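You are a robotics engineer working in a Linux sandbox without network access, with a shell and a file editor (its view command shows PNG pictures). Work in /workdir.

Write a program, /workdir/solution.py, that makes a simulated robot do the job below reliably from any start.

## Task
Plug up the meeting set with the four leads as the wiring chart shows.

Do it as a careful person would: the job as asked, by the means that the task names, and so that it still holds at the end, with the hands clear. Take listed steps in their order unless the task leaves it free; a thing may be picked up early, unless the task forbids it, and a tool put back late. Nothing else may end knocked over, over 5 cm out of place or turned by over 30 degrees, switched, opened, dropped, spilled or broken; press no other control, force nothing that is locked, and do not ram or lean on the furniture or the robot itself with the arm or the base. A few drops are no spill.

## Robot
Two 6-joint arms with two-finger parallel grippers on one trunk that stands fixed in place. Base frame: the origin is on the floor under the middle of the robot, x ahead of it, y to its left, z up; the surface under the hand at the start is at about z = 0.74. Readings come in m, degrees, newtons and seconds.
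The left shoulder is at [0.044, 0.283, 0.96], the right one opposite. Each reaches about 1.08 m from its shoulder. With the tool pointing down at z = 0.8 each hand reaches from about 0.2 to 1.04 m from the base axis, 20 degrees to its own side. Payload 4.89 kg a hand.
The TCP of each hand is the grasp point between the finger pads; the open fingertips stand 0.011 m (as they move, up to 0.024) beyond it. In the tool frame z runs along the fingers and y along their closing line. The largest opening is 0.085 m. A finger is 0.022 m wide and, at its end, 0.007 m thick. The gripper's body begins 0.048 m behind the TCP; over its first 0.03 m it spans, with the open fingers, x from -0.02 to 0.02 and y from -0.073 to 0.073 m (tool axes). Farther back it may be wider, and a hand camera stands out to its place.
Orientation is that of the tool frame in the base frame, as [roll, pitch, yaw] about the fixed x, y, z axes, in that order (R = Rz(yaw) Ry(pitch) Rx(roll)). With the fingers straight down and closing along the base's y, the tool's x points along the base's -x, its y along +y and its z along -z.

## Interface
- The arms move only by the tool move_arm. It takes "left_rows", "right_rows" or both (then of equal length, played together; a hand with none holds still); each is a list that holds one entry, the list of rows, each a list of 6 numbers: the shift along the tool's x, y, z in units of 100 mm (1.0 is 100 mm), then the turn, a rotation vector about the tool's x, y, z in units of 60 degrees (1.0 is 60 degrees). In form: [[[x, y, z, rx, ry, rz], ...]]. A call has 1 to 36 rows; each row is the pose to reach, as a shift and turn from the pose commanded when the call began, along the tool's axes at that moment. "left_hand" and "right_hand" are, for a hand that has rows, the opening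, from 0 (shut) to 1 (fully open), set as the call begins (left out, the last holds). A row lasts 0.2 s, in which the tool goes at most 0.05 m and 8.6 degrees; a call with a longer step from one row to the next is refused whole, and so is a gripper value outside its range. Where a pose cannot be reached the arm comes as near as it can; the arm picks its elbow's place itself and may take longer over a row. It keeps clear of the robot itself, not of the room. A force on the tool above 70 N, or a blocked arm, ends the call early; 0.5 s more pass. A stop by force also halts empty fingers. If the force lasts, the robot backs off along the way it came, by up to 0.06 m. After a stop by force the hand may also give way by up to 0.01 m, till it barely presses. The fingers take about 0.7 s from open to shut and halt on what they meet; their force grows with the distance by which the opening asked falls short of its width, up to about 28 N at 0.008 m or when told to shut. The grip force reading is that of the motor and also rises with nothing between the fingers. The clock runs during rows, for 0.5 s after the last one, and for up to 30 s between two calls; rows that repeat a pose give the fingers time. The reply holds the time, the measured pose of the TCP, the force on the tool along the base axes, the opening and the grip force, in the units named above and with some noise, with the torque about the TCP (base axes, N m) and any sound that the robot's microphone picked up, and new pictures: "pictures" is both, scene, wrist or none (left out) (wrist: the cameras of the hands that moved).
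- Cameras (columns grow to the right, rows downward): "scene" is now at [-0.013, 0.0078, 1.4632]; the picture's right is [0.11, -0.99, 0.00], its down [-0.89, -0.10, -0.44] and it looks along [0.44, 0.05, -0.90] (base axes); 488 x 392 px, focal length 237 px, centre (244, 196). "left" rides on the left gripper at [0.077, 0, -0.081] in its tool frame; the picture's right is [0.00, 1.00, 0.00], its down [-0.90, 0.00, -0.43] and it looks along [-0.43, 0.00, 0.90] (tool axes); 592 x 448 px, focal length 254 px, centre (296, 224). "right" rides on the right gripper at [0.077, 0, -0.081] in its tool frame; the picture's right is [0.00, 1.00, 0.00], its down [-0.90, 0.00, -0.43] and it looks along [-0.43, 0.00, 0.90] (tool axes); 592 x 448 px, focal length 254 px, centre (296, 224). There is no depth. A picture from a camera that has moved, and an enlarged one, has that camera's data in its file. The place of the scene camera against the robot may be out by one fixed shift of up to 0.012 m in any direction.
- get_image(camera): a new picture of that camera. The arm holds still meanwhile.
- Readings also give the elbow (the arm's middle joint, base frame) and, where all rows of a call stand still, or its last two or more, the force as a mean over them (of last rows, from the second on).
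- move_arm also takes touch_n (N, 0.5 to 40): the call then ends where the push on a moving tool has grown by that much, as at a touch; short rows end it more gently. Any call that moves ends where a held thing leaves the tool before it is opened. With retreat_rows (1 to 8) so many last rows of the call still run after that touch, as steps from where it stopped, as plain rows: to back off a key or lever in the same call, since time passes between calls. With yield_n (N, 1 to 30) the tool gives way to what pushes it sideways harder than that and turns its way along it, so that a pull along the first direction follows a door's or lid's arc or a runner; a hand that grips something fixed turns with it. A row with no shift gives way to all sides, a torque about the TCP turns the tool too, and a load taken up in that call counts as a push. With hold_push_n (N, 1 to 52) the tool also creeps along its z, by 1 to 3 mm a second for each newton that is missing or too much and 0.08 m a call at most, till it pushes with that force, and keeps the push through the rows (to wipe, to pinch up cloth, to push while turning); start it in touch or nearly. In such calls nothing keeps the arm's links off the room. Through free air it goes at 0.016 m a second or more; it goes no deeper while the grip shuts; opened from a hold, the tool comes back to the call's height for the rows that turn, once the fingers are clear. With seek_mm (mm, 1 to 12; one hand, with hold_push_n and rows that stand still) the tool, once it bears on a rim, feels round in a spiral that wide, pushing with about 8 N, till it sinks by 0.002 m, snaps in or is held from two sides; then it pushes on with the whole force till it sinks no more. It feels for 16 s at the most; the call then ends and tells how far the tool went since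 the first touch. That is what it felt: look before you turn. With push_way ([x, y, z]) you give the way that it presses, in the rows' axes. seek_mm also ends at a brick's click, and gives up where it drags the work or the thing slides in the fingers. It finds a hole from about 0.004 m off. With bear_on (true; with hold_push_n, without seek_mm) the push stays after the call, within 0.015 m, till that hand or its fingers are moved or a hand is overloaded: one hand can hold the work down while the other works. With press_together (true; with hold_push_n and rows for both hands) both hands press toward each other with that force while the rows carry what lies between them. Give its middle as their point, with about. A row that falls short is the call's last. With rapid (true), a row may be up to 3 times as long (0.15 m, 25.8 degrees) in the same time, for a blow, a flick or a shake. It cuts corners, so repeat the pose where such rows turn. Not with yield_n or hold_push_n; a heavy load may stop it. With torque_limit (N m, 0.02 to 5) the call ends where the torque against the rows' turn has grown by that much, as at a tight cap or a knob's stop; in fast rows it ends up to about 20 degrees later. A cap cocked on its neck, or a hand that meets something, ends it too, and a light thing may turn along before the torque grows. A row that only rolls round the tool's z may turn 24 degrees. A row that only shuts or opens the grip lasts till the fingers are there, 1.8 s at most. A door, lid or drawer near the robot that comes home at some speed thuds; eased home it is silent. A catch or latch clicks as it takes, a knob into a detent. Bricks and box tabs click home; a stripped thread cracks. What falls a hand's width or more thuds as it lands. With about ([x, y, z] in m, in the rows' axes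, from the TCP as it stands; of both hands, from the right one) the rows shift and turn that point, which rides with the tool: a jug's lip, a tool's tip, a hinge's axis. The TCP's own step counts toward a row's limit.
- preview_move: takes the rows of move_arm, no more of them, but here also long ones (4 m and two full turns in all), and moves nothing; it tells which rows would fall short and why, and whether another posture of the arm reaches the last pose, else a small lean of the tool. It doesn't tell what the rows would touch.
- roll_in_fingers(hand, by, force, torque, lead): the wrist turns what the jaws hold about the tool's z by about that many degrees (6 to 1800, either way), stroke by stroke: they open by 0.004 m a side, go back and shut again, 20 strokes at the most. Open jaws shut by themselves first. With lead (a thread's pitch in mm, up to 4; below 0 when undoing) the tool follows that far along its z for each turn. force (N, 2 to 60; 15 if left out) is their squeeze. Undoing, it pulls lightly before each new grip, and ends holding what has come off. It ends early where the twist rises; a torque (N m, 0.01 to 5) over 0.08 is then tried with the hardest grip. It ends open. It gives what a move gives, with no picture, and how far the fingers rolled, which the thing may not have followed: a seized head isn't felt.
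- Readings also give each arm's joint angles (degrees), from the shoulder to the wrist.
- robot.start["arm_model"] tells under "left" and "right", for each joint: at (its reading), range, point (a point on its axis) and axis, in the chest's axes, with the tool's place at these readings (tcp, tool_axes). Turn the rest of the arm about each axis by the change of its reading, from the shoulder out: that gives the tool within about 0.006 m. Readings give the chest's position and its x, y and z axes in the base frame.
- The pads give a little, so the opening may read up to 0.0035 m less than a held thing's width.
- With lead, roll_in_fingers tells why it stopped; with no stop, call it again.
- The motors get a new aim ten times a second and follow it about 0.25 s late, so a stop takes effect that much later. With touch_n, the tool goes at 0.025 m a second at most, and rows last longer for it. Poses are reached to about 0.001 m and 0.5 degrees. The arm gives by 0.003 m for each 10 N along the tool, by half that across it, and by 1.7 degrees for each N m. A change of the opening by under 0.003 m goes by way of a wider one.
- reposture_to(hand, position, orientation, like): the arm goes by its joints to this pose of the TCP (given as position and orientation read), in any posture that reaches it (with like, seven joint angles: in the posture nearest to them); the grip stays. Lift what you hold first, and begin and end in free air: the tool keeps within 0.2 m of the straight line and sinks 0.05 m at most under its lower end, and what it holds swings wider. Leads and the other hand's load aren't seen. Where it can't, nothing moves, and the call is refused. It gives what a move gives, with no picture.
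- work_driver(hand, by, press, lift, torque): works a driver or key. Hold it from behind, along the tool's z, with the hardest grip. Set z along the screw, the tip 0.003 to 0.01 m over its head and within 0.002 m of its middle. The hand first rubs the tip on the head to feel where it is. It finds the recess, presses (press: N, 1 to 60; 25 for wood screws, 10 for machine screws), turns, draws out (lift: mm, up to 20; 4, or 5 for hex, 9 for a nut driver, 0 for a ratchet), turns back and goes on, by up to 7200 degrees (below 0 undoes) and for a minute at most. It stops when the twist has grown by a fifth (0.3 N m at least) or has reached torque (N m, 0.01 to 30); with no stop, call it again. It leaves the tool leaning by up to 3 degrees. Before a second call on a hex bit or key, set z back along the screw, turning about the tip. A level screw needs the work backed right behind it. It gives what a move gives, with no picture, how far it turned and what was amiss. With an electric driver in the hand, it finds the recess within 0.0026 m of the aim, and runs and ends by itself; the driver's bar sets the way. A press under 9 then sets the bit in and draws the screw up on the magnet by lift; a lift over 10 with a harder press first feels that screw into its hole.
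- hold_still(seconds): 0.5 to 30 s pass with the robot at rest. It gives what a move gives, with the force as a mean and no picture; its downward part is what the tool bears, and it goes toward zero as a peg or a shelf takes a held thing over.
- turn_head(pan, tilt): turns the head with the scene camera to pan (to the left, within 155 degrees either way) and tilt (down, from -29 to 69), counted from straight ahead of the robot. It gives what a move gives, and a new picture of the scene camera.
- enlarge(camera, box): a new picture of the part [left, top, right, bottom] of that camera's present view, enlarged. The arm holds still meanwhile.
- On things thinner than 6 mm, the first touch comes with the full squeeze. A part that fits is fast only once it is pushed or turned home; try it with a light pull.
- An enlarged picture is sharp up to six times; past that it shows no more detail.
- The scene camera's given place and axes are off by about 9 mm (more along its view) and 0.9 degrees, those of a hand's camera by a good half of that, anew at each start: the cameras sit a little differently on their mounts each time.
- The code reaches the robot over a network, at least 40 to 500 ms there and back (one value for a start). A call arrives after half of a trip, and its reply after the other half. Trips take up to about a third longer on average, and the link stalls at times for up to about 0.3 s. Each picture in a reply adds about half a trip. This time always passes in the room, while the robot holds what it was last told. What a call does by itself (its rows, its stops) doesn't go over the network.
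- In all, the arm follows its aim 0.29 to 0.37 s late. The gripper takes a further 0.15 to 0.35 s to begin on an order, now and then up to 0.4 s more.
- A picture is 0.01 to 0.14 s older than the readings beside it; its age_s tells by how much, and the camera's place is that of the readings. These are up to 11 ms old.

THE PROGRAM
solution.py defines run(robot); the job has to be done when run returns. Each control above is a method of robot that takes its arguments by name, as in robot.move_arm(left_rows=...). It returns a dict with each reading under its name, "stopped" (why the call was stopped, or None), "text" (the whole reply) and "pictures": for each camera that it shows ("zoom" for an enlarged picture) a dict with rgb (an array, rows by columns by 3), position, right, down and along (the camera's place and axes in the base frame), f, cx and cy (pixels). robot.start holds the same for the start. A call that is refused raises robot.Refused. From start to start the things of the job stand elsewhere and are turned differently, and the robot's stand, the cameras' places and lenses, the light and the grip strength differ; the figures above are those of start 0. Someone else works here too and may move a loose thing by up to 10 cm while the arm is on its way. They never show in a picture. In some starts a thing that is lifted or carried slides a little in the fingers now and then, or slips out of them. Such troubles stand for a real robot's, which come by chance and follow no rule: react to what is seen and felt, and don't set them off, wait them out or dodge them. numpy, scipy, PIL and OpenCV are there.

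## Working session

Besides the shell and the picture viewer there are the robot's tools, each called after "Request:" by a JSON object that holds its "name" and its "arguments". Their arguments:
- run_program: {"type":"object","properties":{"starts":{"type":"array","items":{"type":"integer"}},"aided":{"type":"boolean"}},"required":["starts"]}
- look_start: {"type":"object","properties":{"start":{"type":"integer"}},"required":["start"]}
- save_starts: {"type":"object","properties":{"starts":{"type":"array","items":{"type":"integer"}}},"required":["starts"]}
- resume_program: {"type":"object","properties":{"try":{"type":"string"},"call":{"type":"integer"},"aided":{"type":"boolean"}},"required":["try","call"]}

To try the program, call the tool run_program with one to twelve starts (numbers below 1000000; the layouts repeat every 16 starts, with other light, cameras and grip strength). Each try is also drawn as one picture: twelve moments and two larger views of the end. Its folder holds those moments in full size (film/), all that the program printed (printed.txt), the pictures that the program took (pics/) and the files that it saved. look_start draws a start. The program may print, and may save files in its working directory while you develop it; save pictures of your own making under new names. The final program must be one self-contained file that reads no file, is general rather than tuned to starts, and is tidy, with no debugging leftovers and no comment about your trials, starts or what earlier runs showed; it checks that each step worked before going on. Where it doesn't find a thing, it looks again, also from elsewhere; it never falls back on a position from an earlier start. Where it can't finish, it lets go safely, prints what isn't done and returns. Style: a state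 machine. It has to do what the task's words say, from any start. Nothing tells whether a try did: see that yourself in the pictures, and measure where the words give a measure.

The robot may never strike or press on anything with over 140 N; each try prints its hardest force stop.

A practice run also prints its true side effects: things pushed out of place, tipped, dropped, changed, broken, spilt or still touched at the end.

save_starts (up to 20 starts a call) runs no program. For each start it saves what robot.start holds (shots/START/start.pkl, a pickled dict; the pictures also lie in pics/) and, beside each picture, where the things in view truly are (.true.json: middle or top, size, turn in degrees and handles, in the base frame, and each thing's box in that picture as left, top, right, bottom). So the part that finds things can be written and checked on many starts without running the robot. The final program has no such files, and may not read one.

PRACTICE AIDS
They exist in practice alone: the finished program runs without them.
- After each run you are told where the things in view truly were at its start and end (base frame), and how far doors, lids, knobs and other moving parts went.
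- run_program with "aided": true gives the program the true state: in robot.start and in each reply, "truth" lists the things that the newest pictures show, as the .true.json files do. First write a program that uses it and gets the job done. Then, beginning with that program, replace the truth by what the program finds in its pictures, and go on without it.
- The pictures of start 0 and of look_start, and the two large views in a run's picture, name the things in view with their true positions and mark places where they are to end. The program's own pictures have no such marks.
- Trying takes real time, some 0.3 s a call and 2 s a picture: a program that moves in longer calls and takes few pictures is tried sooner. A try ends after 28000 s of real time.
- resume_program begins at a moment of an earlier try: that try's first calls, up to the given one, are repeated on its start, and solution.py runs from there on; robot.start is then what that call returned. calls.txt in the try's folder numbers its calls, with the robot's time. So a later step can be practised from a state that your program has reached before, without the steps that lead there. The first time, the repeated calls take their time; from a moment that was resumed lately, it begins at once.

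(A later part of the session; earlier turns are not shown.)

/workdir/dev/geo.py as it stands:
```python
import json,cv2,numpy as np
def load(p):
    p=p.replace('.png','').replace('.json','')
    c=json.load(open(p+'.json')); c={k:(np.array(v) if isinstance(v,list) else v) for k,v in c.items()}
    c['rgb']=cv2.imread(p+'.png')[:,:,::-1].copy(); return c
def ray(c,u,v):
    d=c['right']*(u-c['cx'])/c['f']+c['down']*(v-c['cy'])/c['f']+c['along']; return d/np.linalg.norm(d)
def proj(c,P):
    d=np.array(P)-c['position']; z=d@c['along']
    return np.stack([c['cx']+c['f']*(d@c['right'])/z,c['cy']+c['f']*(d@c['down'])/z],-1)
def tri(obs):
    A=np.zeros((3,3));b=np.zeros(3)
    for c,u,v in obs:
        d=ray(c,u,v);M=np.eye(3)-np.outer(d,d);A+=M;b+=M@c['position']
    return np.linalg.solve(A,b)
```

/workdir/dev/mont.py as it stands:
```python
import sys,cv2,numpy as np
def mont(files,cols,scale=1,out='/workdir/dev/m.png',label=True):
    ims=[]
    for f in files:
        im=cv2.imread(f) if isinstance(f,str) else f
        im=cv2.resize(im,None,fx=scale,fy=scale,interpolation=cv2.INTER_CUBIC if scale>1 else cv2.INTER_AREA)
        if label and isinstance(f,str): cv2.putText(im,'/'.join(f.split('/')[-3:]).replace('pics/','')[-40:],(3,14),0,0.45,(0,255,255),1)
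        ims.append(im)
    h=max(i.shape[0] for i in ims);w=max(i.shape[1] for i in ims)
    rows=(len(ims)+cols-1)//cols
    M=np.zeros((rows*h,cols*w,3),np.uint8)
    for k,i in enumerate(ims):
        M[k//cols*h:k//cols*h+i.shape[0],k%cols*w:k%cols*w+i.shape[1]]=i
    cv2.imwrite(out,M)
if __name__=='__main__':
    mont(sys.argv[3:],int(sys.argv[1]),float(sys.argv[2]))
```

View /workdir/dev/m.png

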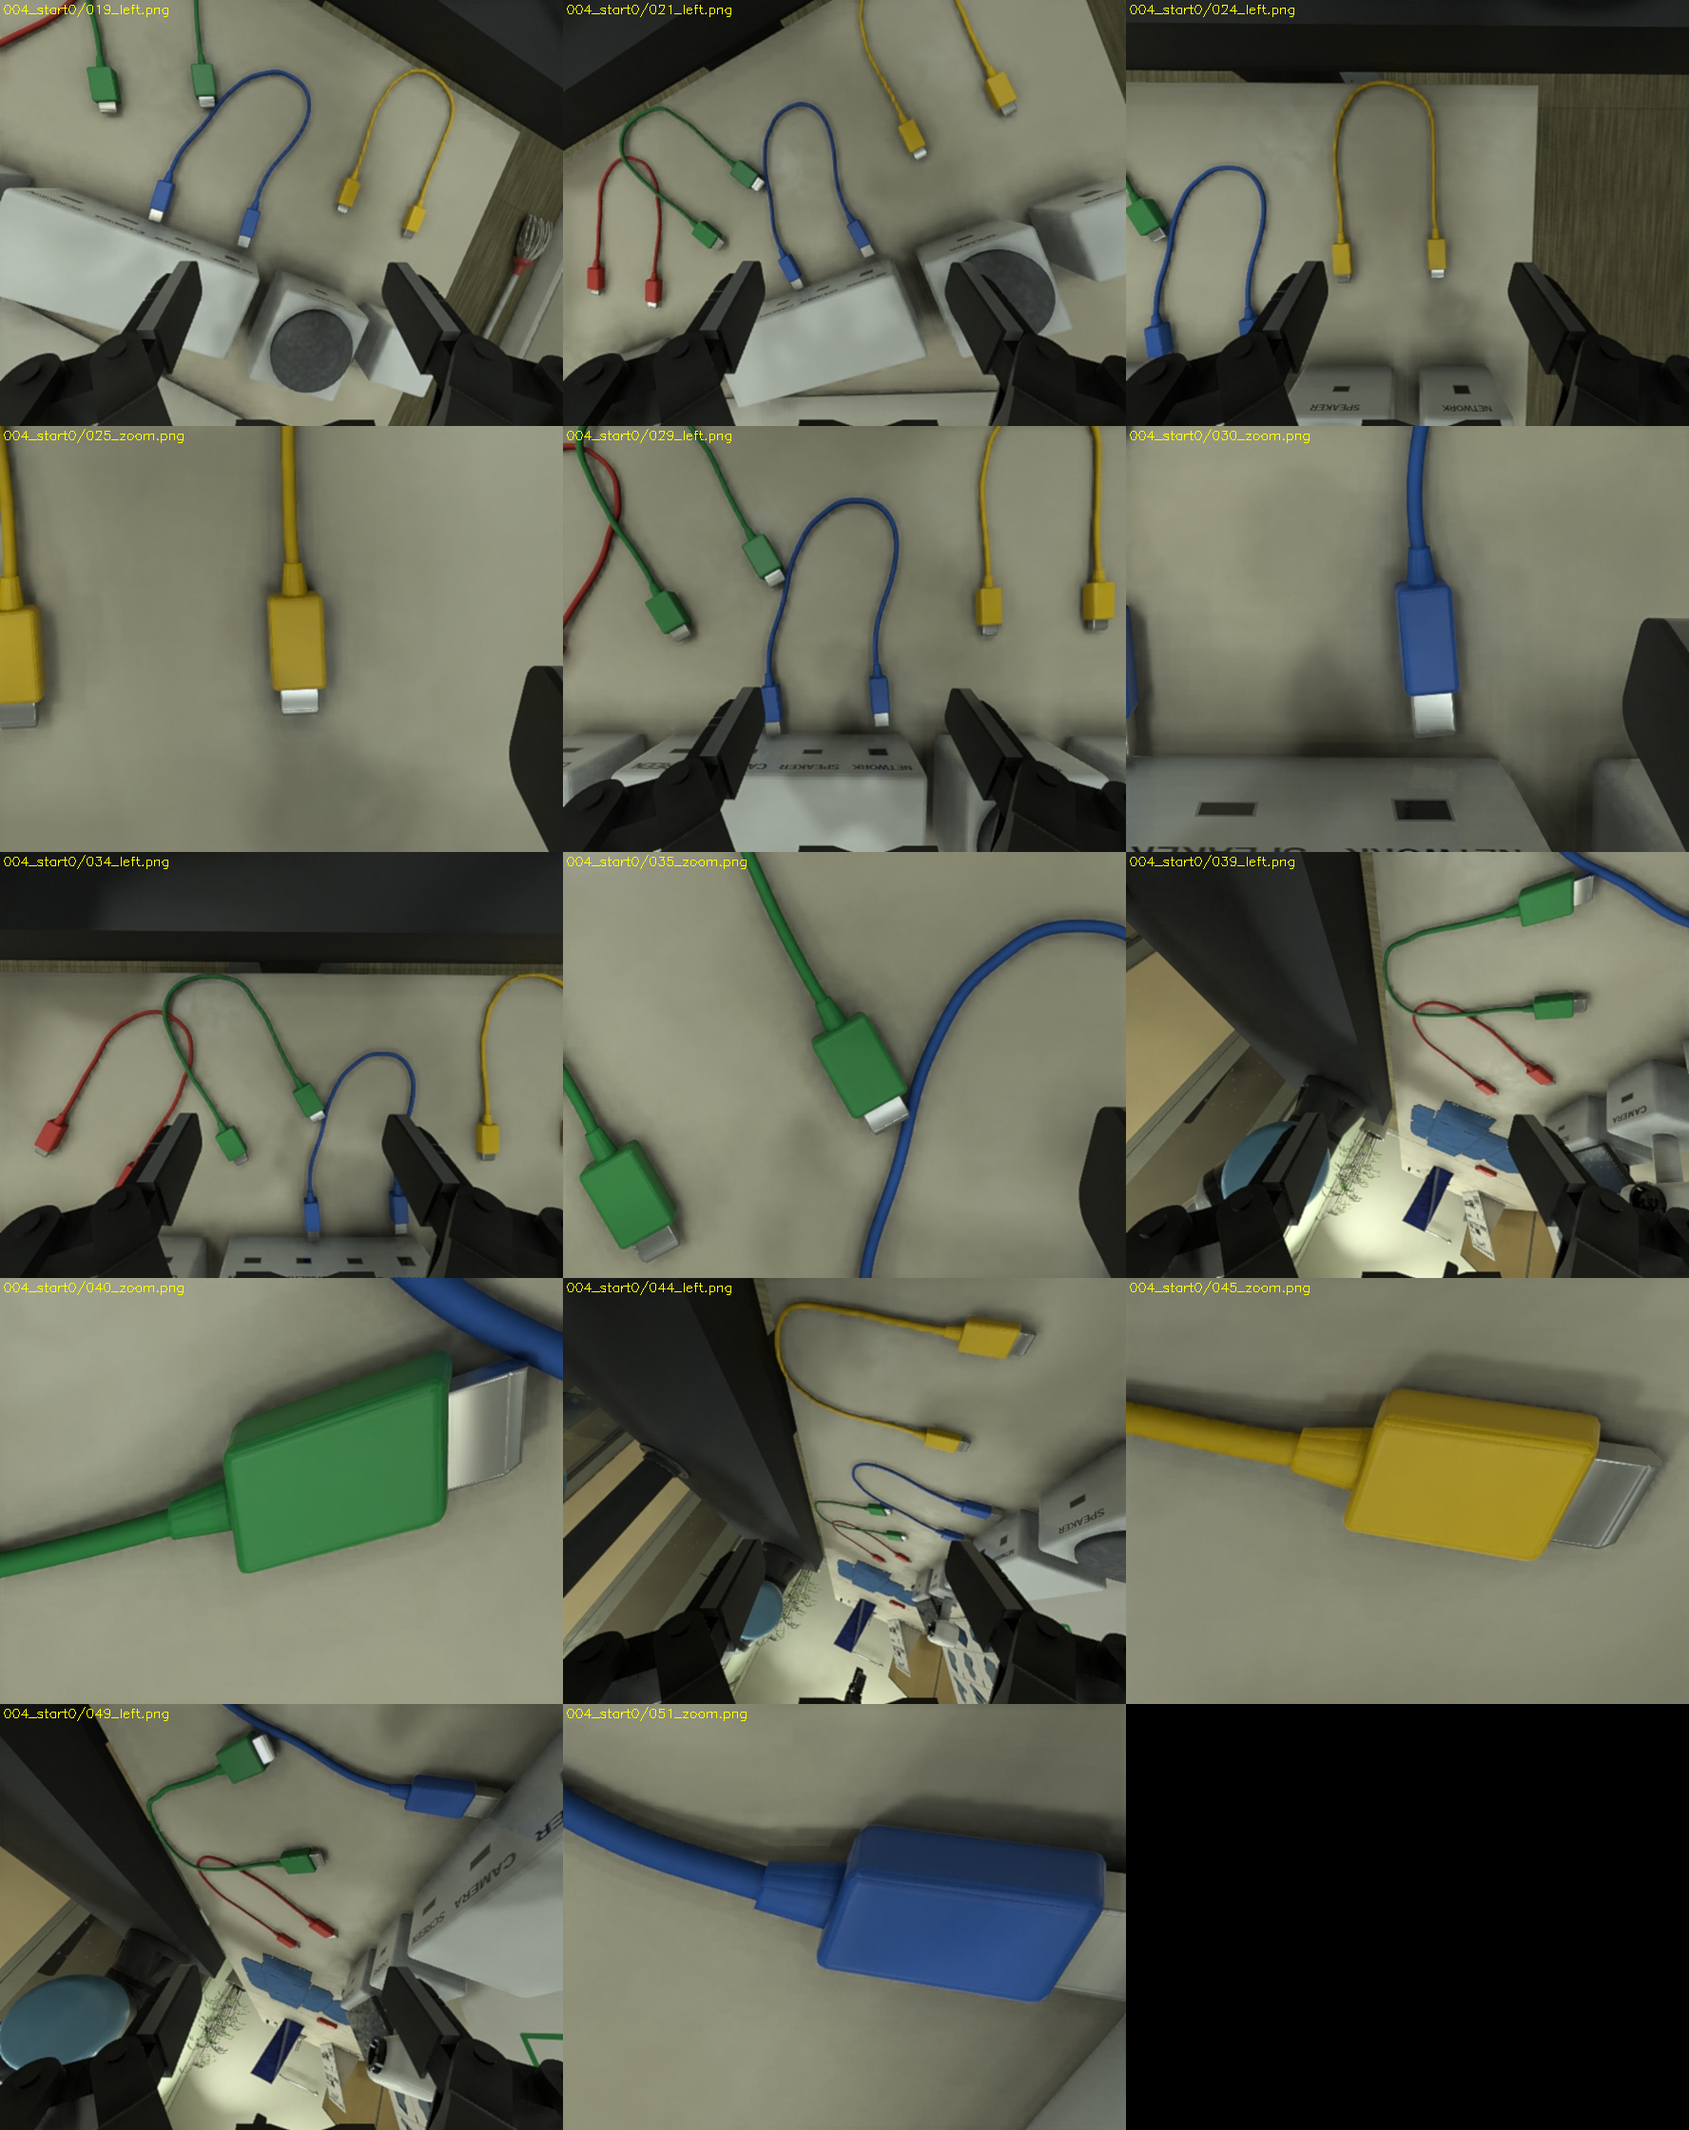

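```bash
cd /workdir; cat > dev/ba1.py <<'E'
import sys,glob; sys.path.insert(0,'dev')
from geo import *
from scipy.optimize import least_squares
from scipy.spatial.transform import Rotation as Rot
def adj(c,x):
    R=np.stack([c['right'],c['down'],c['along']],1); U,_,V=np.linalg.svd(R);R=U@V
    R2=R@Rot.from_rotvec(x[3:6]).as_matrix()
    return dict(c,position=c['position']+R@x[:3],right=R2[:,0],down=R2[:,1],along=R2[:,2],f=c['f']*(1+x[6]))
def meas(c,P,half=0.014,res=0.0002):
    n=int(half/res); g=(np.arange(-n,n+1))*res
    Y,Z=np.meshgrid(g,g[n//4:-n//4]); Q=np.stack([0*Y+P[0],Y+P[1],Z+P[2]],-1)
    uv=proj(c,Q).astype(np.float32)-0.5
    H,W=c['rgb'].shape[:2]
    if uv.min()<0 or uv[...,0].max()>W-1 or uv[...,1].max()>H-1: return
    im=cv2.remap(c['rgb'].astype(np.float32).mean(2),uv[...,0],uv[...,1],cv2.INTER_CUBIC)
    bg=np.median(im); lo=np.percentile(im,2)
    if lo>0.6*bg: return
    m=(im<(bg+lo)/2).astype(np.uint8)
    k,lab,st,ce=cv2.connectedComponentsWithStats(m)
    best=None
    for i in range(1,k):
        x,y,w,h,a=st[i]
        if x==0 or y==0 or x+w==m.shape[1] or y+h==m.shape[0]: continue
        if 0.009<w*res<0.018 and 0.003<h*res<0.012 and a>0.75*w*h:
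            mm=lab==i
            best=(np.array([P[0],P[1]+Y[mm].mean(),P[2]+Z[mm].mean()]),np.sqrt(12)*Y[mm].std(),np.sqrt(12)*Z[mm].std())
    return best
S=np.array([[0.445,y,0.775] for y in(0.303,0.1995,0.101,0.053,0.005,-0.043,-0.127,-0.238)])
fs=[f for f in sorted(glob.glob('runs/004_start0/pics/*.png')) if 'scene' not in f and 'right' not in f]+[f for f in sorted(glob.glob('runs/003_start0/pics/*left.png'))]
cs=[load(f) for f in fs]
x=np.zeros(7)
for it in range(3):
    obs=[]
    for i,c in enumerate(cs):
        c2=adj(c,x)
        for j,P in enumerate(S):
            d=P-c2['position']
            if d@c2['along']<0.03 or d[0]/np.linalg.norm(d)<0.3: continue
            m=meas(c2,P)
            if m: obs.append((i,j,proj(c2,m[0]),m[1],m[2]))
    def res(v):
        r=[]
        for i,j,uv,_,_ in obs:
            c2=adj(cs[i],v[:7]); r+=list((proj(c2,v[7+3*j:10+3*j])-uv)*253.6/cs[i]['f'])
        return np.r_[r,(v[7:]-S.ravel())*1]
    o=least_squares(res,np.r_[x,S.ravel()],loss='soft_l1',f_scale=0.2,x_scale=0.001)
    x=o.x[:7];S=o.x[7:].reshape(-1,3)
    print(len(obs),np.round(x[:3]*1000,2),np.round(np.degrees(x[3:6]),3),x[6],np.sqrt(np.mean(o.fun[:2*len(obs)]**2)))
print(np.round(S,4))
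for k,(i,j,uv,w,h) in enumerate(obs): print(fs[i][-22:],j,np.round(uv,0),np.round(o.fun[2*k:2*k+2],2),round(w*1000,2),round(h*1000,2))
np.save('dev/cal0_left.npy',x)
E
python3 dev/ba1.py
```

```text
59 [-6.14 -0.23  3.9 ] [-0.329  0.298 -0.326] 0.005065827611830572 0.2229361775218067
78 [-6.42 -0.35  4.11] [-0.327  0.288 -0.339] 0.004557375902195839 0.2259975389292863
78 [-6.42 -0.36  4.15] [-0.33   0.292 -0.34 ] 0.004386170316414092 0.2249435091538224
[[ 4.502e-01  2.996e-01  7.719e-01]
 [ 4.502e-01  1.945e-01  7.721e-01]
 [ 4.500e-01  9.660e-02  7.722e-01]
 [ 4.501e-01  4.860e-02  7.722e-01]
 [ 4.503e-01  7.000e-04  7.721e-01]
 [ 4.501e-01 -4.740e-02  7.722e-01]
 [ 4.500e-01 -1.303e-01  7.725e-01]
 [ 4.495e-01 -2.423e-01  7.730e-01]]
art0/pics/003_left.png 0 [331. 232.] [-0.16 -0.33] 13.14 9.16
art0/pics/003_left.png 1 [186. 231.] [-0.22 -0.44] 13.33 5.7
art0/pics/003_left.png 2 [ 49. 231.] [-0.15 -0.56] 13.08 9.16
art0/pics/005_zoom.png 0 [312. 222.] [-0.06 -0.34] 13.0 9.2
art0/pics/006_left.png 0 [474. 230.] [-0.35  0.01] 13.18 9.03
art0/pics/006_left.png 1 [330. 230.] [-0.3  0. ] 13.38 5.76
art0/pics/006_left.png 2 [196. 229.] [-0.28 -0.11] 12.96 9.16
art0/pics/006_left.png 3 [130. 229.] [-0.22 -0.21] 12.99 5.37
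art0/pics/006_left.png 4 [ 63. 228.] [-0.1  -0.21] 13.27 5.76
art0/pics/007_zoom.png 1 [298. 222.] [-0.22  0.  ] 13.32 5.8
art0/pics/008_left.png 1 [465. 234.] [-0.45  0.09] 13.45 5.64
art0/pics/008_left.png 2 [330. 233.] [-0.17 -0.04] 12.84 8.61
art0/pics/008_left.png 3 [264. 233.] [-0.24 -0.05] 13.37 5.68
art0/pics/008_left.png 4 [198. 232.] [-0.06 -0.03] 13.4 5.71
art0/pics/008_left.png 5 [132. 232.] [-0.27 -0.02] 15.21 5.77
art0/pics/010_zoom.png 2 [304. 224.] [-0.29 -0.22] 12.99 9.0
art0/pics/011_left.png 2 [527. 231.] [-0.09  0.1 ] 13.1 9.18
art0/pics/011_left.png 3 [461. 231.] [-0.11 -0.08] 13.3 5.6
art0/pics/011_left.png 4 [395. 230.] [-0.06 -0.01] 13.15 5.42
art0/pics/011_left.png 5 [328. 230.] [-0.29 -0.03] 15.27 5.75
art0/pics/011_left.png 6 [213. 230.] [-0.02  0.  ] 13.36 5.75
art0/pics/011_left.png 7 [ 55. 229.] [-0.01  0.04] 15.28 5.85
art0/pics/012_zoom.png 5 [306. 220.] [-0.02 -0.02] 15.2 5.79
art0/pics/013_left.png 0 [507. 283.] [0.43 0.27] 12.7 8.99
art0/pics/013_left.png 1 [390. 282.] [0.34 0.19] 13.22 5.27
art0/pics/013_left.png 2 [282. 281.] [0.06 0.06] 12.81 7.83
art0/pics/013_left.png 3 [228. 281.] [0.46 0.12] 13.41 5.56
art0/pics/013_left.png 4 [175. 281.] [0.14 0.29] 13.3 5.12
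art0/pics/013_left.png 5 [121. 280.] [0.16 0.17] 15.07 5.27
art0/pics/015_left.png 0 [388. 307.] [0.2  0.33] 11.77 8.37
art0/pics/015_left.png 1 [318. 279.] [-0.05  0.07] 12.98 5.46
art0/pics/015_left.png 2 [227. 242.] [-0.14 -0.1 ] 12.78 8.36
art0/pics/015_left.png 3 [168. 219.] [-0.17 -0.21] 13.44 5.15
art0/pics/015_left.png 4 [ 96. 190.] [-0.14 -0.1 ] 13.54 5.4
art0/pics/016_left.png 1 [452. 214.] [ 0.15 -0.05] 13.42 5.37
art0/pics/016_left.png 2 [336. 258.] [ 0.13 -0.12] 12.96 8.5
art0/pics/016_left.png 3 [292. 275.] [ 0.24 -0.25] 13.19 5.2
art0/pics/016_left.png 4 [255. 288.] [ 0.19 -0.11] 13.05 5.48
art0/pics/016_left.png 5 [224. 301.] [-0.01 -0.12] 14.13 5.35
art0/pics/018_left.png 0 [498. 209.] [0.07 0.43] 13.11 9.0
art0/pics/018_left.png 1 [385. 208.] [0.13 0.36] 13.11 5.14
art0/pics/018_left.png 2 [280. 207.] [0.16 0.26] 12.55 8.43
art0/pics/018_left.png 3 [229. 206.] [0.24 0.17] 13.14 5.33
art0/pics/018_left.png 4 [177. 206.] [0.34 0.28] 13.17 5.38
art0/pics/018_left.png 5 [125. 205.] [0.06 0.19] 15.03 5.33
art0/pics/018_left.png 6 [ 36. 204.] [-0.24  0.22] 13.29 5.62
art0/pics/024_left.png 0 [353. 410.] [ 0.13 -0.21] 13.03 8.97
art0/pics/024_left.png 1 [227. 409.] [ 0.22 -0.28] 13.27 5.56
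art0/pics/029_left.png 2 [331. 343.] [0.16 0.06] 12.96 9.06
art0/pics/029_left.png 3 [263. 343.] [-0.12  0.01] 13.54 5.5
art0/pics/030_zoom.png 2 [312. 403.] [0.21 0.17] 13.12 9.17
art0/pics/030_zoom.png 3 [107. 403.] [0.03 0.17] 13.49 5.97
art0/pics/034_left.png 2 [427. 430.] [0.58 0.03] 12.92 8.96
art0/pics/034_left.png 3 [373. 430.] [ 0.06 -0.11] 13.28 5.81
art0/pics/034_left.png 4 [320. 430.] [0.27 0.  ] 13.22 5.41
art0/pics/034_left.png 5 [266. 429.] [ 0.29 -0.03] 15.22 5.78
art0/pics/039_left.png 6 [527. 259.] [-0.11 -0.09] 13.51 5.75
art0/pics/039_left.png 7 [458. 290.] [ 0.01 -0.09] 12.43 4.36
art0/pics/044_left.png 1 [541. 235.] [-0.57 -0.09] 13.7 5.88
art0/pics/044_left.png 2 [463. 276.] [ 0.03 -0.42] 12.57 9.13
art0/pics/049_left.png 4 [505. 161.] [-0.08  0.24] 13.75 5.85
art0/pics/049_left.png 5 [451. 213.] [-0.05  0.  ] 15.12 5.68
art0/pics/004_left.png 0 [380. 221.] [-0.03  0.02] 12.99 9.01
art0/pics/004_left.png 1 [245. 220.] [0.07 0.04] 13.32 5.69
art0/pics/004_left.png 2 [118. 219.] [-0.09  0.03] 12.98 9.03
art0/pics/004_left.png 3 [ 55. 219.] [-0.09  0.  ] 12.97 5.38
art0/pics/006_left.png 1 [224. 280.] [ 0.17 -0.52] 13.41 5.64
art0/pics/006_left.png 2 [ 49. 280.] [-0.01 -0.44] 13.19 9.2
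art0/pics/008_left.png 1 [477. 221.] [0.06 0.18] 13.23 5.67
art0/pics/008_left.png 2 [352. 220.] [0.34 0.13] 12.75 8.52
art0/pics/008_left.png 3 [290. 220.] [ 0.41 -0.02] 13.34 5.66
art0/pics/008_left.png 4 [228. 220.] [ 0.67 -0.08] 13.34 5.58
art0/pics/008_left.png 5 [166. 220.] [ 0.52 -0.11] 15.21 5.58
art0/pics/008_left.png 6 [ 58. 219.] [ 0.44 -0.01] 13.37 5.74
art0/pics/009_left.png 1 [543. 282.] [-0.   0.5] 13.54 5.97
art0/pics/009_left.png 2 [371. 281.] [-0.02  0.25] 12.9 8.87
art0/pics/009_left.png 3 [287. 281.] [0.11 0.35] 13.26 5.78
art0/pics/009_left.png 5 [116. 280.] [-0.08  0.15] 15.33 5.98
```

```bash
cd /workdir; python3 - <<'E'
import sys; sys.path.insert(0,'dev')
from geo import *
from mont import mont
P='runs/003_start0/pics/'
a=load('shots/0/pics/000_right');b=load(P+'013_right');c=load('runs/004_start0/pics/011_left');d=load(P+'003_zoom')
ims=[]
for im,(x0,y0) in((a,(140,0)),(b,(150,190)),(c,(0,190)),(d,(230,30))):
    k=im['rgb'][y0:y0+250,x0:x0+300,::-1]; k=cv2.resize(np.clip(k*1.5,0,255).astype(np.uint8),None,fx=2,fy=2,interpolation=cv2.INTER_CUBIC)
    for g in range(0,300,50):
        cv2.putText(k,str(x0+g),(g*2,10),0,0.35,(0,255,255)); cv2.putText(k,str(y0+g),(0,g*2+4),0,0.35,(0,255,0))
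    ims.append(k)
mont(ims,2)
E
```

```text
(no output)
```

View /workdir/dev/m.png

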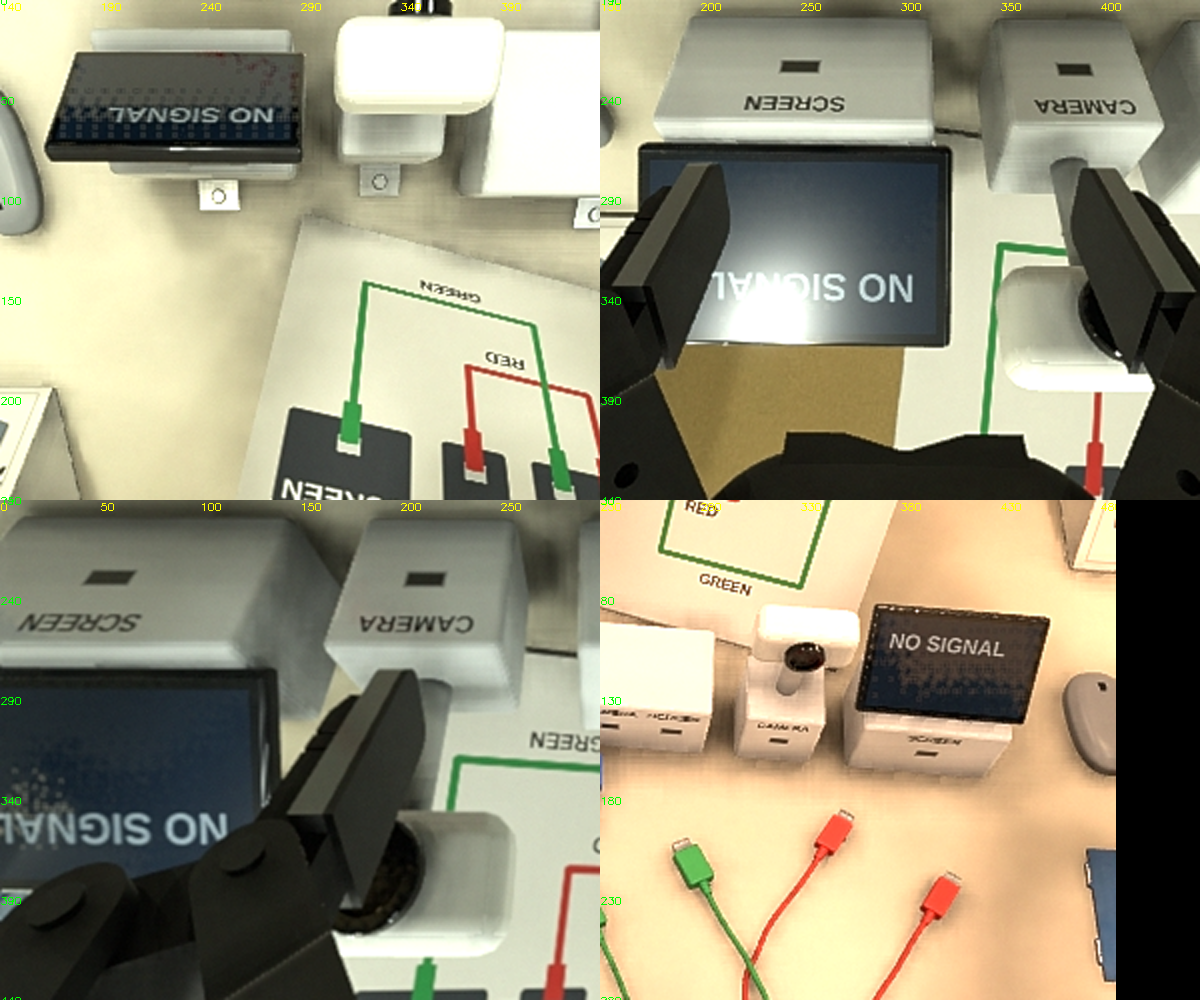

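```bash
cd /workdir; python3 - <<'E'
import sys; sys.path.insert(0,'dev')
from geo import *
P='runs/003_start0/pics/'
a=load('shots/0/pics/000_right');b=load(P+'013_right');d=load(P+'003_zoom')
A=lambda u,v:(a,140+u/2,v/2);B=lambda u,v:(b,150+(u-600)/2,190+v/2);D=lambda u,v:(d,230+(u-600)/2,30+(v-500)/2)
off=np.array([-0.004,-0.002,0.003])
for n,o in dict(scr_top_l=[A(301,146),B(950,346)],scr_bot_l=[A(304,54),B(950,146)],cam_top_front_r=[A(338,22),B(1012,378)],cam_base_top_front_r=[B(983,125),D(824,720)],scr_top_r=[A(47,144),D(1048,620)],scr_top_l2=[A(301,146),D(876,606)],camtop=[A(338,22),D(858,628)]).items():
    print(n,np.round(tri(o)+off,3))
def onx(o,x):
    c,u,v=o;r=ray(c,u,v);return c['position']+r*(x-c['position'][0])/r[0]
print('base top',onx(B(983,125),0.454)+off,onx(B(930,125),0.454)+off,onx(B(655,125),0.454)+off)
E
cat > dev/base.py <<'E'
import numpy as np, cv2, pickle, time
from scipy.spatial.transform import Rotation as Rot
def rpy(o): return Rot.from_euler('xyz',o,degrees=True).as_matrix()
DOWN=rpy([180,0,180])
def Rz(d): return Rot.from_euler('z',d,degrees=True).as_matrix()
def Ry(d): return Rot.from_euler('y',d,degrees=True).as_matrix()
def Rx(d): return Rot.from_euler('x',d,degrees=True).as_matrix()
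class Bot:
    def __init__(s,robot):
        s.r=robot; s.last=robot.start
    def meas(s,h): return np.array(s.last[h+'_position']),rpy(s.last[h+'_orientation'])
    def log(s,h,tag=''):
        L=s.last
        print('%.1f'%L['t'],h,tag,'->',L[h+'_position'],L[h+'_orientation'],'F',L[h+'_ft_force'],'T',L[h+'_ft_torque'],'w',L[h+'_gripper_width'],L[h+'_finger_force'],L['stopped'])
        for l in L['text'].split('\n'):
            if not l.startswith(('t:','left_','right_','chest','head','left joints','right joints')): print('     |',l)
    def go(s,h,p,R=None,step=0.04,grip=None,hold=0,**kw):
        p0,R0=s.meas(h); p=np.array(p,float); R=R0 if R is None else R
        d=R0.T@(p-p0); rv=Rot.from_matrix(R0.T@R).as_rotvec(degrees=True)
        n=int(max(1,np.ceil(np.linalg.norm(d)/step),np.ceil(np.linalg.norm(rv)/8)))
        rows=[list(map(float,np.r_[d*10,rv/60]*k/n)) for k in range(1,n+1)]
        rows+= [rows[-1]]*hold
        a={h+'_rows':[rows]}
        if grip is not None: a[h+'_hand']=grip
        s.last=s.r.move_arm(**a,**kw); s.log(h,'go %s'%np.round(p,4))
        return s.last
    def rel(s,h,d,n=1,hold=0,grip=None,**kw):
        R0=s.meas(h)[1]; d=R0.T@np.array(d,float)
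        rows=[list(map(float,np.r_[d*10,0,0,0]*k/n)) for k in range(1,n+1)]; rows+=[rows[-1]]*hold
        a={h+'_rows':[rows]}
        if grip is not None: a[h+'_hand']=grip
        s.last=s.r.move_arm(**a,**kw); s.log(h,'rel %s %s'%(np.round(R0@d,4),kw))
        return s.last
    def truth(s,name):
        for t in s.last.get('truth',[]):
            if name in t['name']: print('     truth',{k:v for k,v in t.items() if k!='box'})
def proj(c,P):
    d=np.array(P)-c['position']; z=d@c['along']
    return np.stack([c['cx']+c['f']*(d@c['right'])/z,c['cy']+c['f']*(d@c['down'])/z],-1)
CAMP=np.array([0.077,0,-0.081]); CAMR=np.array([[0,1,0],[-0.9027,0,-0.4303],[-0.4303,0,0.9027]])
def zoom(b,h,P,k=6):
    p,R=b.meas(h)
    c=dict(position=p+R@CAMP,right=R@CAMR[0],down=R@CAMR[1],along=R@CAMR[2],f=253.6,cx=296,cy=224)
    u,v=proj(c,P); w,hh=296/k,224/k
    u=np.clip(u,w,592-w); v=np.clip(v,hh,448-hh)
    b.last=b.r.enlarge(camera=h,box=[float(u-w),float(v-hh),float(u+w),float(v+hh)]); return b.last
E
cat dev/base.py > solution.py; cat >> solution.py <<'E'
def run(robot):
    b=Bot(robot); h='left'
    b.go('right',[0.40,-0.4,1.0],DOWN)
    # finger reach
    b.go(h,[0.36,0.235,0.80],DOWN,grip=0.2,hold=2)
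    b.rel(h,[0,0,-0.05],n=10,touch_n=3)
    b.rel(h,[0,0,0.02],grip=0.45,hold=3)
    b.rel(h,[0,0,-0.05],n=10,touch_n=3)
    b.rel(h,[0,0,0.04],hold=1)
    P=np.array([0.335,0.28,0.745]); R=Rz(3)@Ry(-10)@DOWN
    b.go(h,P+[0,0,0.06],R,hold=1)
    b.go(h,P+[-0.004,0,0.024],R,hold=2,step=0.01)
    b.go(h,P+[-0.004,0,0.024],R,hold=2,pictures='wrist')
    b.rel(h,[0,0,0],grip=0.0,pictures='wrist');b.truth('yellow')
    zoom(b,h,P,3)
    b.go(h,P+[0,0,0.05],R,step=0.01,pictures='wrist');b.truth('yellow')
    b.go(h,[0.40,0.195,0.796],Ry(-10)@DOWN,step=0.02,hold=2,pictures='both');b.truth('yellow')
    for i in range(3): b.go(h,[0.41,0.195,0.796],Ry(-10)@DOWN,hold=2)
    zoom(b,h,[0.42,0.195,0.772],3);b.truth('yellow')
    for i in range(4): b.rel(h,[0,0.0003,0],hold=1)
    for i in range(4): b.rel(h,[0,-0.0003,0],hold=1)
    b.go('right',[0.40,0.06,0.80],Rz(90)@Ry(-45)@DOWN,pictures='wrist')
    zoom(b,'right',[0.42,0.195,0.78],4)
E
```

```text
scr_top_l [ 0.509 -0.181  0.863]
scr_bot_l [ 0.461 -0.181  0.802]
cam_top_front_r [ 0.468 -0.166  0.879]
cam_base_top_front_r [ 0.457 -0.167  0.794]
scr_top_r [ 0.508 -0.304  0.864]
scr_top_l2 [ 0.509 -0.183  0.866]
camtop [ 0.469 -0.166  0.887]
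base top [ 0.45       -0.17031636  0.79981576] [ 0.45       -0.19017194  0.79988505] [ 0.45       -0.29314877  0.80024443]
```

Request:
{"name": "run_program", "arguments": {"starts": [0], "aided": true}}

```text
start 0: the program crashed; ended at 22 s after 11 calls; force stops 0; side effects: none; picture: runs/005_start0/film.png
truly, at the start (base frame, m): blue lead middle [0.317, 0.065, 0.743]; blue plug middle [0.415, 0.101, 0.746], turned -85.0 degrees; blue plug middle [0.423, 0.011, 0.746], turned -85.0 degrees; yellow lead middle [0.237, 0.23, 0.743]; yellow plug middle [0.335, 0.28, 0.745], turned -87.0 degrees; yellow plug middle [0.34, 0.19, 0.745], turned -87.0 degrees; red lead middle [0.275, -0.165, 0.743]; red plug middle [0.385, -0.177, 0.745], turned -120.0 degrees; red plug middle [0.34, -0.255, 0.745], turned -120.0 degrees; green lead middle [0.236, -0.083, 0.745]; green plug middle [0.302, 0.006, 0.746], turned -60.0 degrees; green plug middle [0.347, -0.072, 0.746], turned -61.0 degrees; wiring chart middle [0.683, 0.0, 0.873], turned -103.0 degrees; grey travel mouse middle [0.51, -0.395, 0.751], turned -82.0 degrees
truly, at the end (base frame, m): blue lead middle [0.317, 0.065, 0.743]; blue plug middle [0.415, 0.101, 0.746], turned -85.0 degrees; blue plug middle [0.423, 0.011, 0.746], turned -85.0 degrees; yellow lead middle [0.237, 0.23, 0.743]; yellow plug middle [0.335, 0.28, 0.745], turned -87.0 degrees; yellow plug middle [0.34, 0.19, 0.745], turned -87.0 degrees; red lead middle [0.275, -0.165, 0.743]; red plug middle [0.385, -0.177, 0.745], turned -120.0 degrees; red plug middle [0.34, -0.255, 0.745], turned -120.0 degrees; green lead middle [0.236, -0.083, 0.745]; green plug middle [0.302, 0.006, 0.746], turned -60.0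 degrees; green plug middle [0.347, -0.072, 0.746], turned -61.0 degrees; blue mailer left inner wall middle [0.343, -0.401, 0.741], turned to 0.0 degrees (shut 90.0, open 0.0); blue mailer left wall top middle [0.343, -0.435, 0.741], turned to 0.0 degrees (shut 90.0, open 0.0); blue mailer left back ear middle [0.432, -0.479, 0.741], turned to 0.0 degrees (shut 90.0, open 0.0); blue mailer left outer wall middle [0.343, -0.47, 0.741], turned to -0.0 degrees (shut 90.0, open 0.0)
truly, parts that move: blue mailer left inner wall turns from 90 (shut) to 0 (open) degrees: 0 at the start, 0 to 0 on the way, 0 at the end; blue mailer left wall top turns from 90 (shut) to 0 (open) degrees: 0 at the start, 0 to 0 on the way, 0 at the end; blue mailer left back ear turns from 90 (shut) to 0 (open) degrees: 0 at the start, 0 to 0 on the way, 0 at the end; blue mailer left outer wall turns from 90 (shut) to 0 (open) degrees: -0 at the start, -0 to -0 on the way, -0 at the end
ed pose now lies on the row's line, as far along as the tool got
     | stopped in row 7 (left hand): the force on the tool changed by as much as was asked; the commanded pose now lies on the row's line, as far along as the tool got
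14.1 left rel [-0.    0.    0.04] {} -> [0.3596, 0.2348, 0.8022] [180.0, 0.0, 180.0] F [0.4, -0.4, 0.0] T [0.01, -0.01, -0.02] w 0.0385 0.0 None
15.7 left go [0.335 0.28  0.805] -> [0.3356, 0.2784, 0.8049] [180.0, 10.0, -177.0] F [0.5, 0.4, -0.1] T [-0.01, 0.0, 0.0] w 0.0385 0.0 None
17.3 left go [0.331 0.28  0.769] -> [0.3338, 0.2798, 0.7912] [180.0, 9.9, -177.0] F [0.2, 0.4, 0.2] T [0.0, -0.03, -0.04] w 0.0385 0.1 None
     | left hand out of reach, approached as far as the arm can: row 2 (row 2: the arm would meet the robot's body; short by 0.004 m and 0.0 degrees)
18.7 left go [0.331 0.28  0.769] -> [0.3338, 0.2797, 0.7912] [180.0, 9.9, -177.0] F [-0.5, -0.2, -0.7] T [-0.01, -0.01, 0.0] w 0.0385 0.1 None
     | left hand out of reach, approached as far as the arm can: row 1 (row 1: the arm would meet the robot's body; short by 0.023 m and 0.0 degrees)
20.8 left rel [0. 0. 0.] {'pictures': 'wrist'} -> [0.3338, 0.2797, 0.7912] [180.0, 9.9, -177.0] F [-0.8, -0.6, 0.4] T [-0.01, -0.02, 0.01] w 0.0001 22.0 None
     truth {'name': 'yellow lead', 'centre': [0.237, 0.23, 0.743], 'corners': [[0.188, 0.263, 0.742], [0.187, 0.2, 0.742], [0.318, 0.189, 0.745], [0.312, 0.278, 0.745]], 'top_z': 0.745}
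     truth {'name': 'yellow plug', 'centre': [0.335, 0.28, 0.745], 'size': [0.017, 0.011, 0.049], 'yaw': -87.0, 'tilt': 90, 'foot_top_z': [0.74, 0.751]}
     truth {'name': 'yellow plug', 'centre': [0.34, 0.19, 0.745], 'size': [0.017, 0.011, 0.049], 'yaw': -87.0, 'tilt': 90, 'foot_top_z': [0.74, 0.751]}
Traceback (most recent call last):
  File "solution.py", line 62, in run
    b.go(h,P+[0,0,0.05],R,step=0.01,pictures='wrist');b.truth('yellow')
    ~~~~^^^^^^^^^^^^^^^^^^^^^^^^^^^^^^^^^^^^^^^^^^^^^
  File "solution.py", line 18, in go
    p0,R0=s.meas(h); p=np.array(p,float); R=R0 if R is None else R
          ~~~~~~^^^
  File "solution.py", line 11, in meas
    def meas(s,h): return np.array(s.last[h+'_position']),rpy(s.last[h+'_orientation'])
                                   ~~~~~~^^^^^^^^^^^^^^^
KeyError: 'left_position'
```

```bash
cd /workdir; head -12 runs/005_start0/printed.txt | cut -c1-250; sed -i 's/b.last=b.r.enlarge(camera=h,box=\[float(u-w),float(v-hh),float(u+w),float(v+hh)\]); return b.last/return b.r.enlarge(camera=h,box=[float(u-w),float(v-hh),float(u+w),float(v+hh)])/' dev/base.py
cat dev/base.py > solution.py; cat >> solution.py <<'E'
import re
def run(robot):
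    b=Bot(robot); h='left'
    b.go('right',[0.45,-0.6,1.05],DOWN)
    b.go(h,[0.5,0.2,0.9],DOWN,grip=0.4)
    p0,R0=b.meas(h)
    def row(p,R): return list(map(float,np.r_[R0.T@(np.array(p)-p0)*10,Rot.from_matrix(R0.T@R).as_rotvec(degrees=True)/60]))
    first=True
    for lean in (0,10,20):
      for yaw in (0,-45,45,90,-90,179):
        out=[]
        for y in (0.4,0.3,0.2,0.1,0,-0.1,-0.2,-0.3):
            R=Rz(yaw)@Ry(-lean)@DOWN
            xs=np.arange(0.52,0.15,-0.02)
            r=robot.preview_move(left_rows=[[row([x,y,0.765],R) for x in xs]])
            if first: print(r); first=False
            rows=[int(k) for k in re.findall(r'row (\d+)',r['text'])]
            out.append('%.2f'%xs[min(rows)-1] if rows else ' -- ')
            if lean==10 and yaw==0: print(y,r['text'][:300])
        print('lean',lean,'yaw',yaw,out)
E
```

```text
2.6 right go [ 0.4 -0.4  1. ] -> [0.3976, -0.3991, 1.002] [179.8, 0.1, -180.0] F [1.4, -0.7, 0.4] T [0.02, -0.04, -0.02] w 0.085 0.0 None
5.6 left go [0.36  0.235 0.8  ] -> [0.3611, 0.2348, 0.8014] [180.0, 0.0, 180.0] F [-0.8, 0.3, -0.2] T [0.03, -0.03, 0.01] w 0.0169 0.1 None
8.4 left rel [-0.    0.   -0.05] {'touch_n': 3} -> [0.3601, 0.235, 0.7644] [180.0, -0.1, 180.0] F [0.4, -0.3, 1.1] T [-0.02, -0.03, 0.01] w 0.0169 0.1 stopped in row 10 (left hand): the force on the tool changed by as much as was asked; the commanded
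     | stopped in row 10 (left hand): the force on the tool changed by as much as was asked; the commanded pose now lies on the row's line, as far along as the tool got
10.4 left rel [-0.    0.    0.02] {} -> [0.3592, 0.2348, 0.7838] [180.0, 0.0, 180.0] F [0.2, -0.9, -0.4] T [-0.01, 0.03, 0.02] w 0.0389 0.1 None
12.6 left rel [-0.    0.   -0.05] {'touch_n': 3} -> [0.3594, 0.2349, 0.7626] [180.0, -0.1, 180.0] F [0.3, 0.4, 1.2] T [-0.03, 0.03, 0.01] w 0.0385 0.1 stopped in row 7 (left hand): the force on the tool changed by as much as was asked; the commanded 
     | stopped in row 7 (left hand): the force on the tool changed by as much as was asked; the commanded pose now lies on the row's line, as far along as the tool got
14.1 left rel [-0.    0.    0.04] {} -> [0.3596, 0.2348, 0.8022] [180.0, 0.0, 180.0] F [0.4, -0.4, 0.0] T [0.01, -0.01, -0.02] w 0.0385 0.0 None
15.7 left go [0.335 0.28  0.805] -> [0.3356, 0.2784, 0.8049] [180.0, 10.0, -177.0] F [0.5, 0.4, -0.1] T [-0.01, 0.0, 0.0] w 0.0385 0.0 None
17.3 left go [0.331 0.28  0.769] -> [0.3338, 0.2798, 0.7912] [180.0, 9.9, -177.0] F [0.2, 0.4, 0.2] T [0.0, -0.03, -0.04] w 0.0385 0.1 None
     | left hand out of reach, approached as far as the arm can: row 2 (row 2: the arm would meet the robot's body; short by 0.004 m and 0.0 degrees)
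18.7 left go [0.331 0.28  0.769] -> [0.3338, 0.2797, 0.7912] [180.0, 9.9, -177.0] F [-0.5, -0.2, -0.7] T [-0.01, -0.01, 0.0] w 0.0385 0.1 None
```

Request:
{"name": "run_program", "arguments": {"starts": [0]}}

```text
start 0: the program ran to its end; ended at 65 s after 146 calls; force stops 0; side effects: none; picture: runs/006_start0/film.png
truly, at the start (base frame, m): blue lead middle [0.317, 0.065, 0.743]; blue plug middle [0.415, 0.101, 0.746], turned -85.0 degrees; blue plug middle [0.423, 0.011, 0.746], turned -85.0 degrees; yellow lead middle [0.237, 0.23, 0.743]; yellow plug middle [0.335, 0.28, 0.745], turned -87.0 degrees; yellow plug middle [0.34, 0.19, 0.745], turned -87.0 degrees; red lead middle [0.275, -0.165, 0.743]; red plug middle [0.385, -0.177, 0.745], turned -120.0 degrees; red plug middle [0.34, -0.255, 0.745], turned -120.0 degrees; green lead middle [0.236, -0.083, 0.745]; green plug middle [0.302, 0.006, 0.746], turned -60.0 degrees; green plug middle [0.347, -0.072, 0.746], turned -61.0 degrees; wiring chart middle [0.683, 0.0, 0.873], turned -103.0 degrees; grey travel mouse middle [0.51, -0.395, 0.751], turned -82.0 degrees
truly, at the end (base frame, m): blue lead middle [0.317, 0.065, 0.743]; blue plug middle [0.415, 0.101, 0.746], turned -85.0 degrees; blue plug middle [0.423, 0.011, 0.746], turned -85.0 degrees; yellow lead middle [0.237, 0.23, 0.743]; yellow plug middle [0.335, 0.28, 0.745], turned -87.0 degrees; yellow plug middle [0.34, 0.19, 0.745], turned -87.0 degrees; red lead middle [0.275, -0.165, 0.743]; red plug middle [0.385, -0.177, 0.745], turned -120.0 degrees; red plug middle [0.34, -0.255, 0.745], turned -120.0 degrees; green lead middle [0.236, -0.083, 0.745]; green plug middle [0.302, 0.006, 0.746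], turned -60.0 degrees; green plug middle [0.347, -0.072, 0.746], turned -61.0 degrees; wiring chart middle [0.683, 0.0, 0.873], turned -103.0 degrees; blue mailer back wall middle [0.433, -0.6, 0.741], turned to -0.0 degrees (shut 90.0, open 0.0); blue mailer lid middle [0.522, -0.6, 0.741], turned to -0.0 degrees (shut 90.0, open 0.0); blue mailer middle [0.343, -0.6, 0.741], turned -90.0 degrees
truly, parts that move: blue mailer back wall turns from 90 (shut) to 0 (open) degrees: -0 at the start, -0 to -0 on the way, -0 at the end; blue mailer lid turns from 90 (shut) to 0 (open) degrees: -0 at the start, -0 to -0 on the way, -0 at the end; blue mailer right back ear turns from 90 (shut) to 0 (open) degrees: 0 at the start, 0 to 0 on the way, 0 at the end
0.52', '0.52', '0.52', '0.52', '0.52']
0.4 left hand would fall short: row 9, 10, 11, 12, 13, 14, 15, 16, 17, 18, 19 (row 9: the arm would meet the robot's body; short by 0.023 m and 0.0 degrees; no clear posture reaches the last pose from here)
0.3 left hand would fall short: row 10, 11, 12, 13, 14, 15, 16, 17, 18, 19 (row 10: the arm would meet the robot's body; short by 0.016 m and 0.0 degrees; no clear posture reaches the last pose from here)
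0.2 left hand would fall short: row 14, 15, 16, 17, 18, 19 (row 14: the arm would meet the robot's body; short by 0.018 m and 0.0 degrees; no clear posture reaches the last pose from here)
0.1 left hand would fall short: row 18, 19 (row 18: the arm would meet the robot's body; short by 0.004 m and 0.0 degrees; no clear posture reaches the last pose from here)
0 left hand would fall short: row 18, 19 (row 18: the arm would meet the robot's body; short by 0.004 m and 0.0 degrees; no clear posture reaches the last pose from here)
-0.1 left hand would fall short: row 18, 19 (row 18: the arm would meet the robot's body; short by 0.004 m and 0.0 degrees; no clear posture reaches the last pose from here)
-0.2 left hand would fall short: row 15, 16, 17, 18, 19 (row 15: the arm would meet the other arm; short by 0.014 m and 0.0 degrees; no clear posture reaches the last pose from here)
-0.3 left hand would fall short: row 12, 13, 14, 15, 16, 17, 18, 19 (row 12: the arm would meet the other arm; short by 0.022 m and 0.0 degrees; no clear posture reaches the last pose from here)
lean 10 yaw 0 ['0.36', '0.34', '0.26', '0.18', '0.18', '0.18', '0.24', '0.30']
lean 10 yaw -45 ['0.36', '0.34', '0.28', '0.20', '0.20', '0.20', '0.20', '0.28']
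lean 10 yaw 45 ['0.36', '0.32', '0.20', '0.20', '0.20', '0.20', '0.26', '0.32']
lean 10 yaw 90 ['0.32', '0.26', '0.20', '0.20', '0.20', '0.20', '0.24', '0.28']
lean 10 yaw -90 ['0.32', '0.32', '0.26', '0.20', '0.20', '0.20', '0.20', '0.26']
lean 10 yaw 179 ['0.28', '0.50', '0.52', '0.52', '0.52', '0.52', '0.52', '0.52']
lean 20 yaw 0 ['0.42', '0.38', '0.30', '0.18', '0.18', '0.18', '0.28', '0.36']
lean 20 yaw -45 ['0.38', '0.38', '0.34', '0.20', '0.20', '0.20', '0.20', '0.30']
lean 20 yaw 45 ['0.38', '0.32', '0.20', '0.20', '0.20', '0.20', '0.32', '0.36']
lean 20 yaw 90 ['0.30', '0.24', '0.20', '0.20', '0.20', '0.20', '0.26', '0.52']
lean 20 yaw -90 ['0.32', '0.32', '0.28', '0.20', '0.20', '0.20', '0.20', '0.22']
lean 20 yaw 179 ['0.24', '0.50', '0.52', '0.52', '0.52', '0.52', '0.52', '0.52']
```

```bash
cd /workdir; grep -E "^lean 0|^\{" runs/006_start0/printed.txt | cut -c1-500
```

```text
{'stopped': None, 'text': "left hand would fall short: row 11, 12, 13, 14, 15, 16, 17, 18, 19 (row 11: the arm would meet the robot's body; short by 0.014 m and 0.0 degrees; no clear posture reaches the last pose from here)", 'left hand would fall short': "row 11, 12, 13, 14, 15, 16, 17, 18, 19 (row 11: the arm would meet the robot's body; short by 0.014 m and 0.0 degrees; no clear posture reaches the last pose from here)", 'pictures': {}}
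lean 0 yaw 0 ['0.32', '0.30', '0.22', '0.16', '0.16', '0.16', '0.20', '0.26']
lean 0 yaw -45 ['0.32', '0.30', '0.20', '0.20', '0.20', '0.20', '0.20', '0.26']
lean 0 yaw 45 ['0.32', '0.30', '0.20', '0.20', '0.20', '0.20', '0.20', '0.26']
lean 0 yaw 90 ['0.32', '0.30', '0.20', '0.20', '0.20', '0.20', '0.20', '0.26']
lean 0 yaw -90 ['0.32', '0.30', '0.20', '0.20', '0.20', '0.20', '0.20', '0.26']
lean 0 yaw 179 ['0.32', '0.50', '0.52', '0.52', '0.52', '0.52', '0.52', '0.52']
```

```bash
cd /workdir; cat dev/base.py > solution.py; cat >> solution.py <<'E'
def run(robot):
    b=Bot(robot); h='left'
    b.go('right',[0.40,-0.4,1.0],DOWN)
    P=np.array([0.340,0.19,0.7455]); R=Rz(3)@Ry(-15)@DOWN
    G=P+[-0.002,0,0]-R[:,2]*0.0228
    b.go(h,G+[0,0,0.05],R,hold=1,grip=0.4,pictures='wrist')
    b.go(h,G,R,hold=2,step=0.01)
    b.go(h,G,R,hold=2,pictures='wrist')
    b.rel(h,[0,0,0],grip=0.0,pictures='wrist');b.truth('yellow')
    zoom(b,h,P,3)
    b.go(h,G+[0,0,0.05],R,step=0.01,pictures='wrist');b.truth('yellow')
    R=Ry(-15)@DOWN
    S=np.array([0.45,0.049,0.772])
    T=S+[-0.0265-0.01,0,0]-R[:,2]*0.0228
    b.go(h,T+[-0.02,0,0.01],R,step=0.02,hold=2,pictures='both');b.truth('yellow')
    for i in range(3): b.go(h,T,R,hold=2)
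    r=zoom(b,h,S+[-0.03,0,0],3);b.last['truth']=r['truth'];b.truth('yellow')
    for i in range(4): b.rel(h,[0,0.0003,0],hold=1)
    for i in range(4): b.rel(h,[0,-0.0003,0],hold=1)
    b.go('right',[0.41,-0.06,0.80],Rz(90)@Ry(-45)@DOWN,pictures='wrist')
    zoom(b,'right',S+[-0.02,0,0],4)
    b.go(h,T,R,hold=2)
    b.rel(h,[0.025,0,0],n=12,touch_n=6,pictures='wrist');b.truth('yellow')
    zoom(b,'right',S+[-0.02,0,0],4)
E
```

```text
(no output)
```

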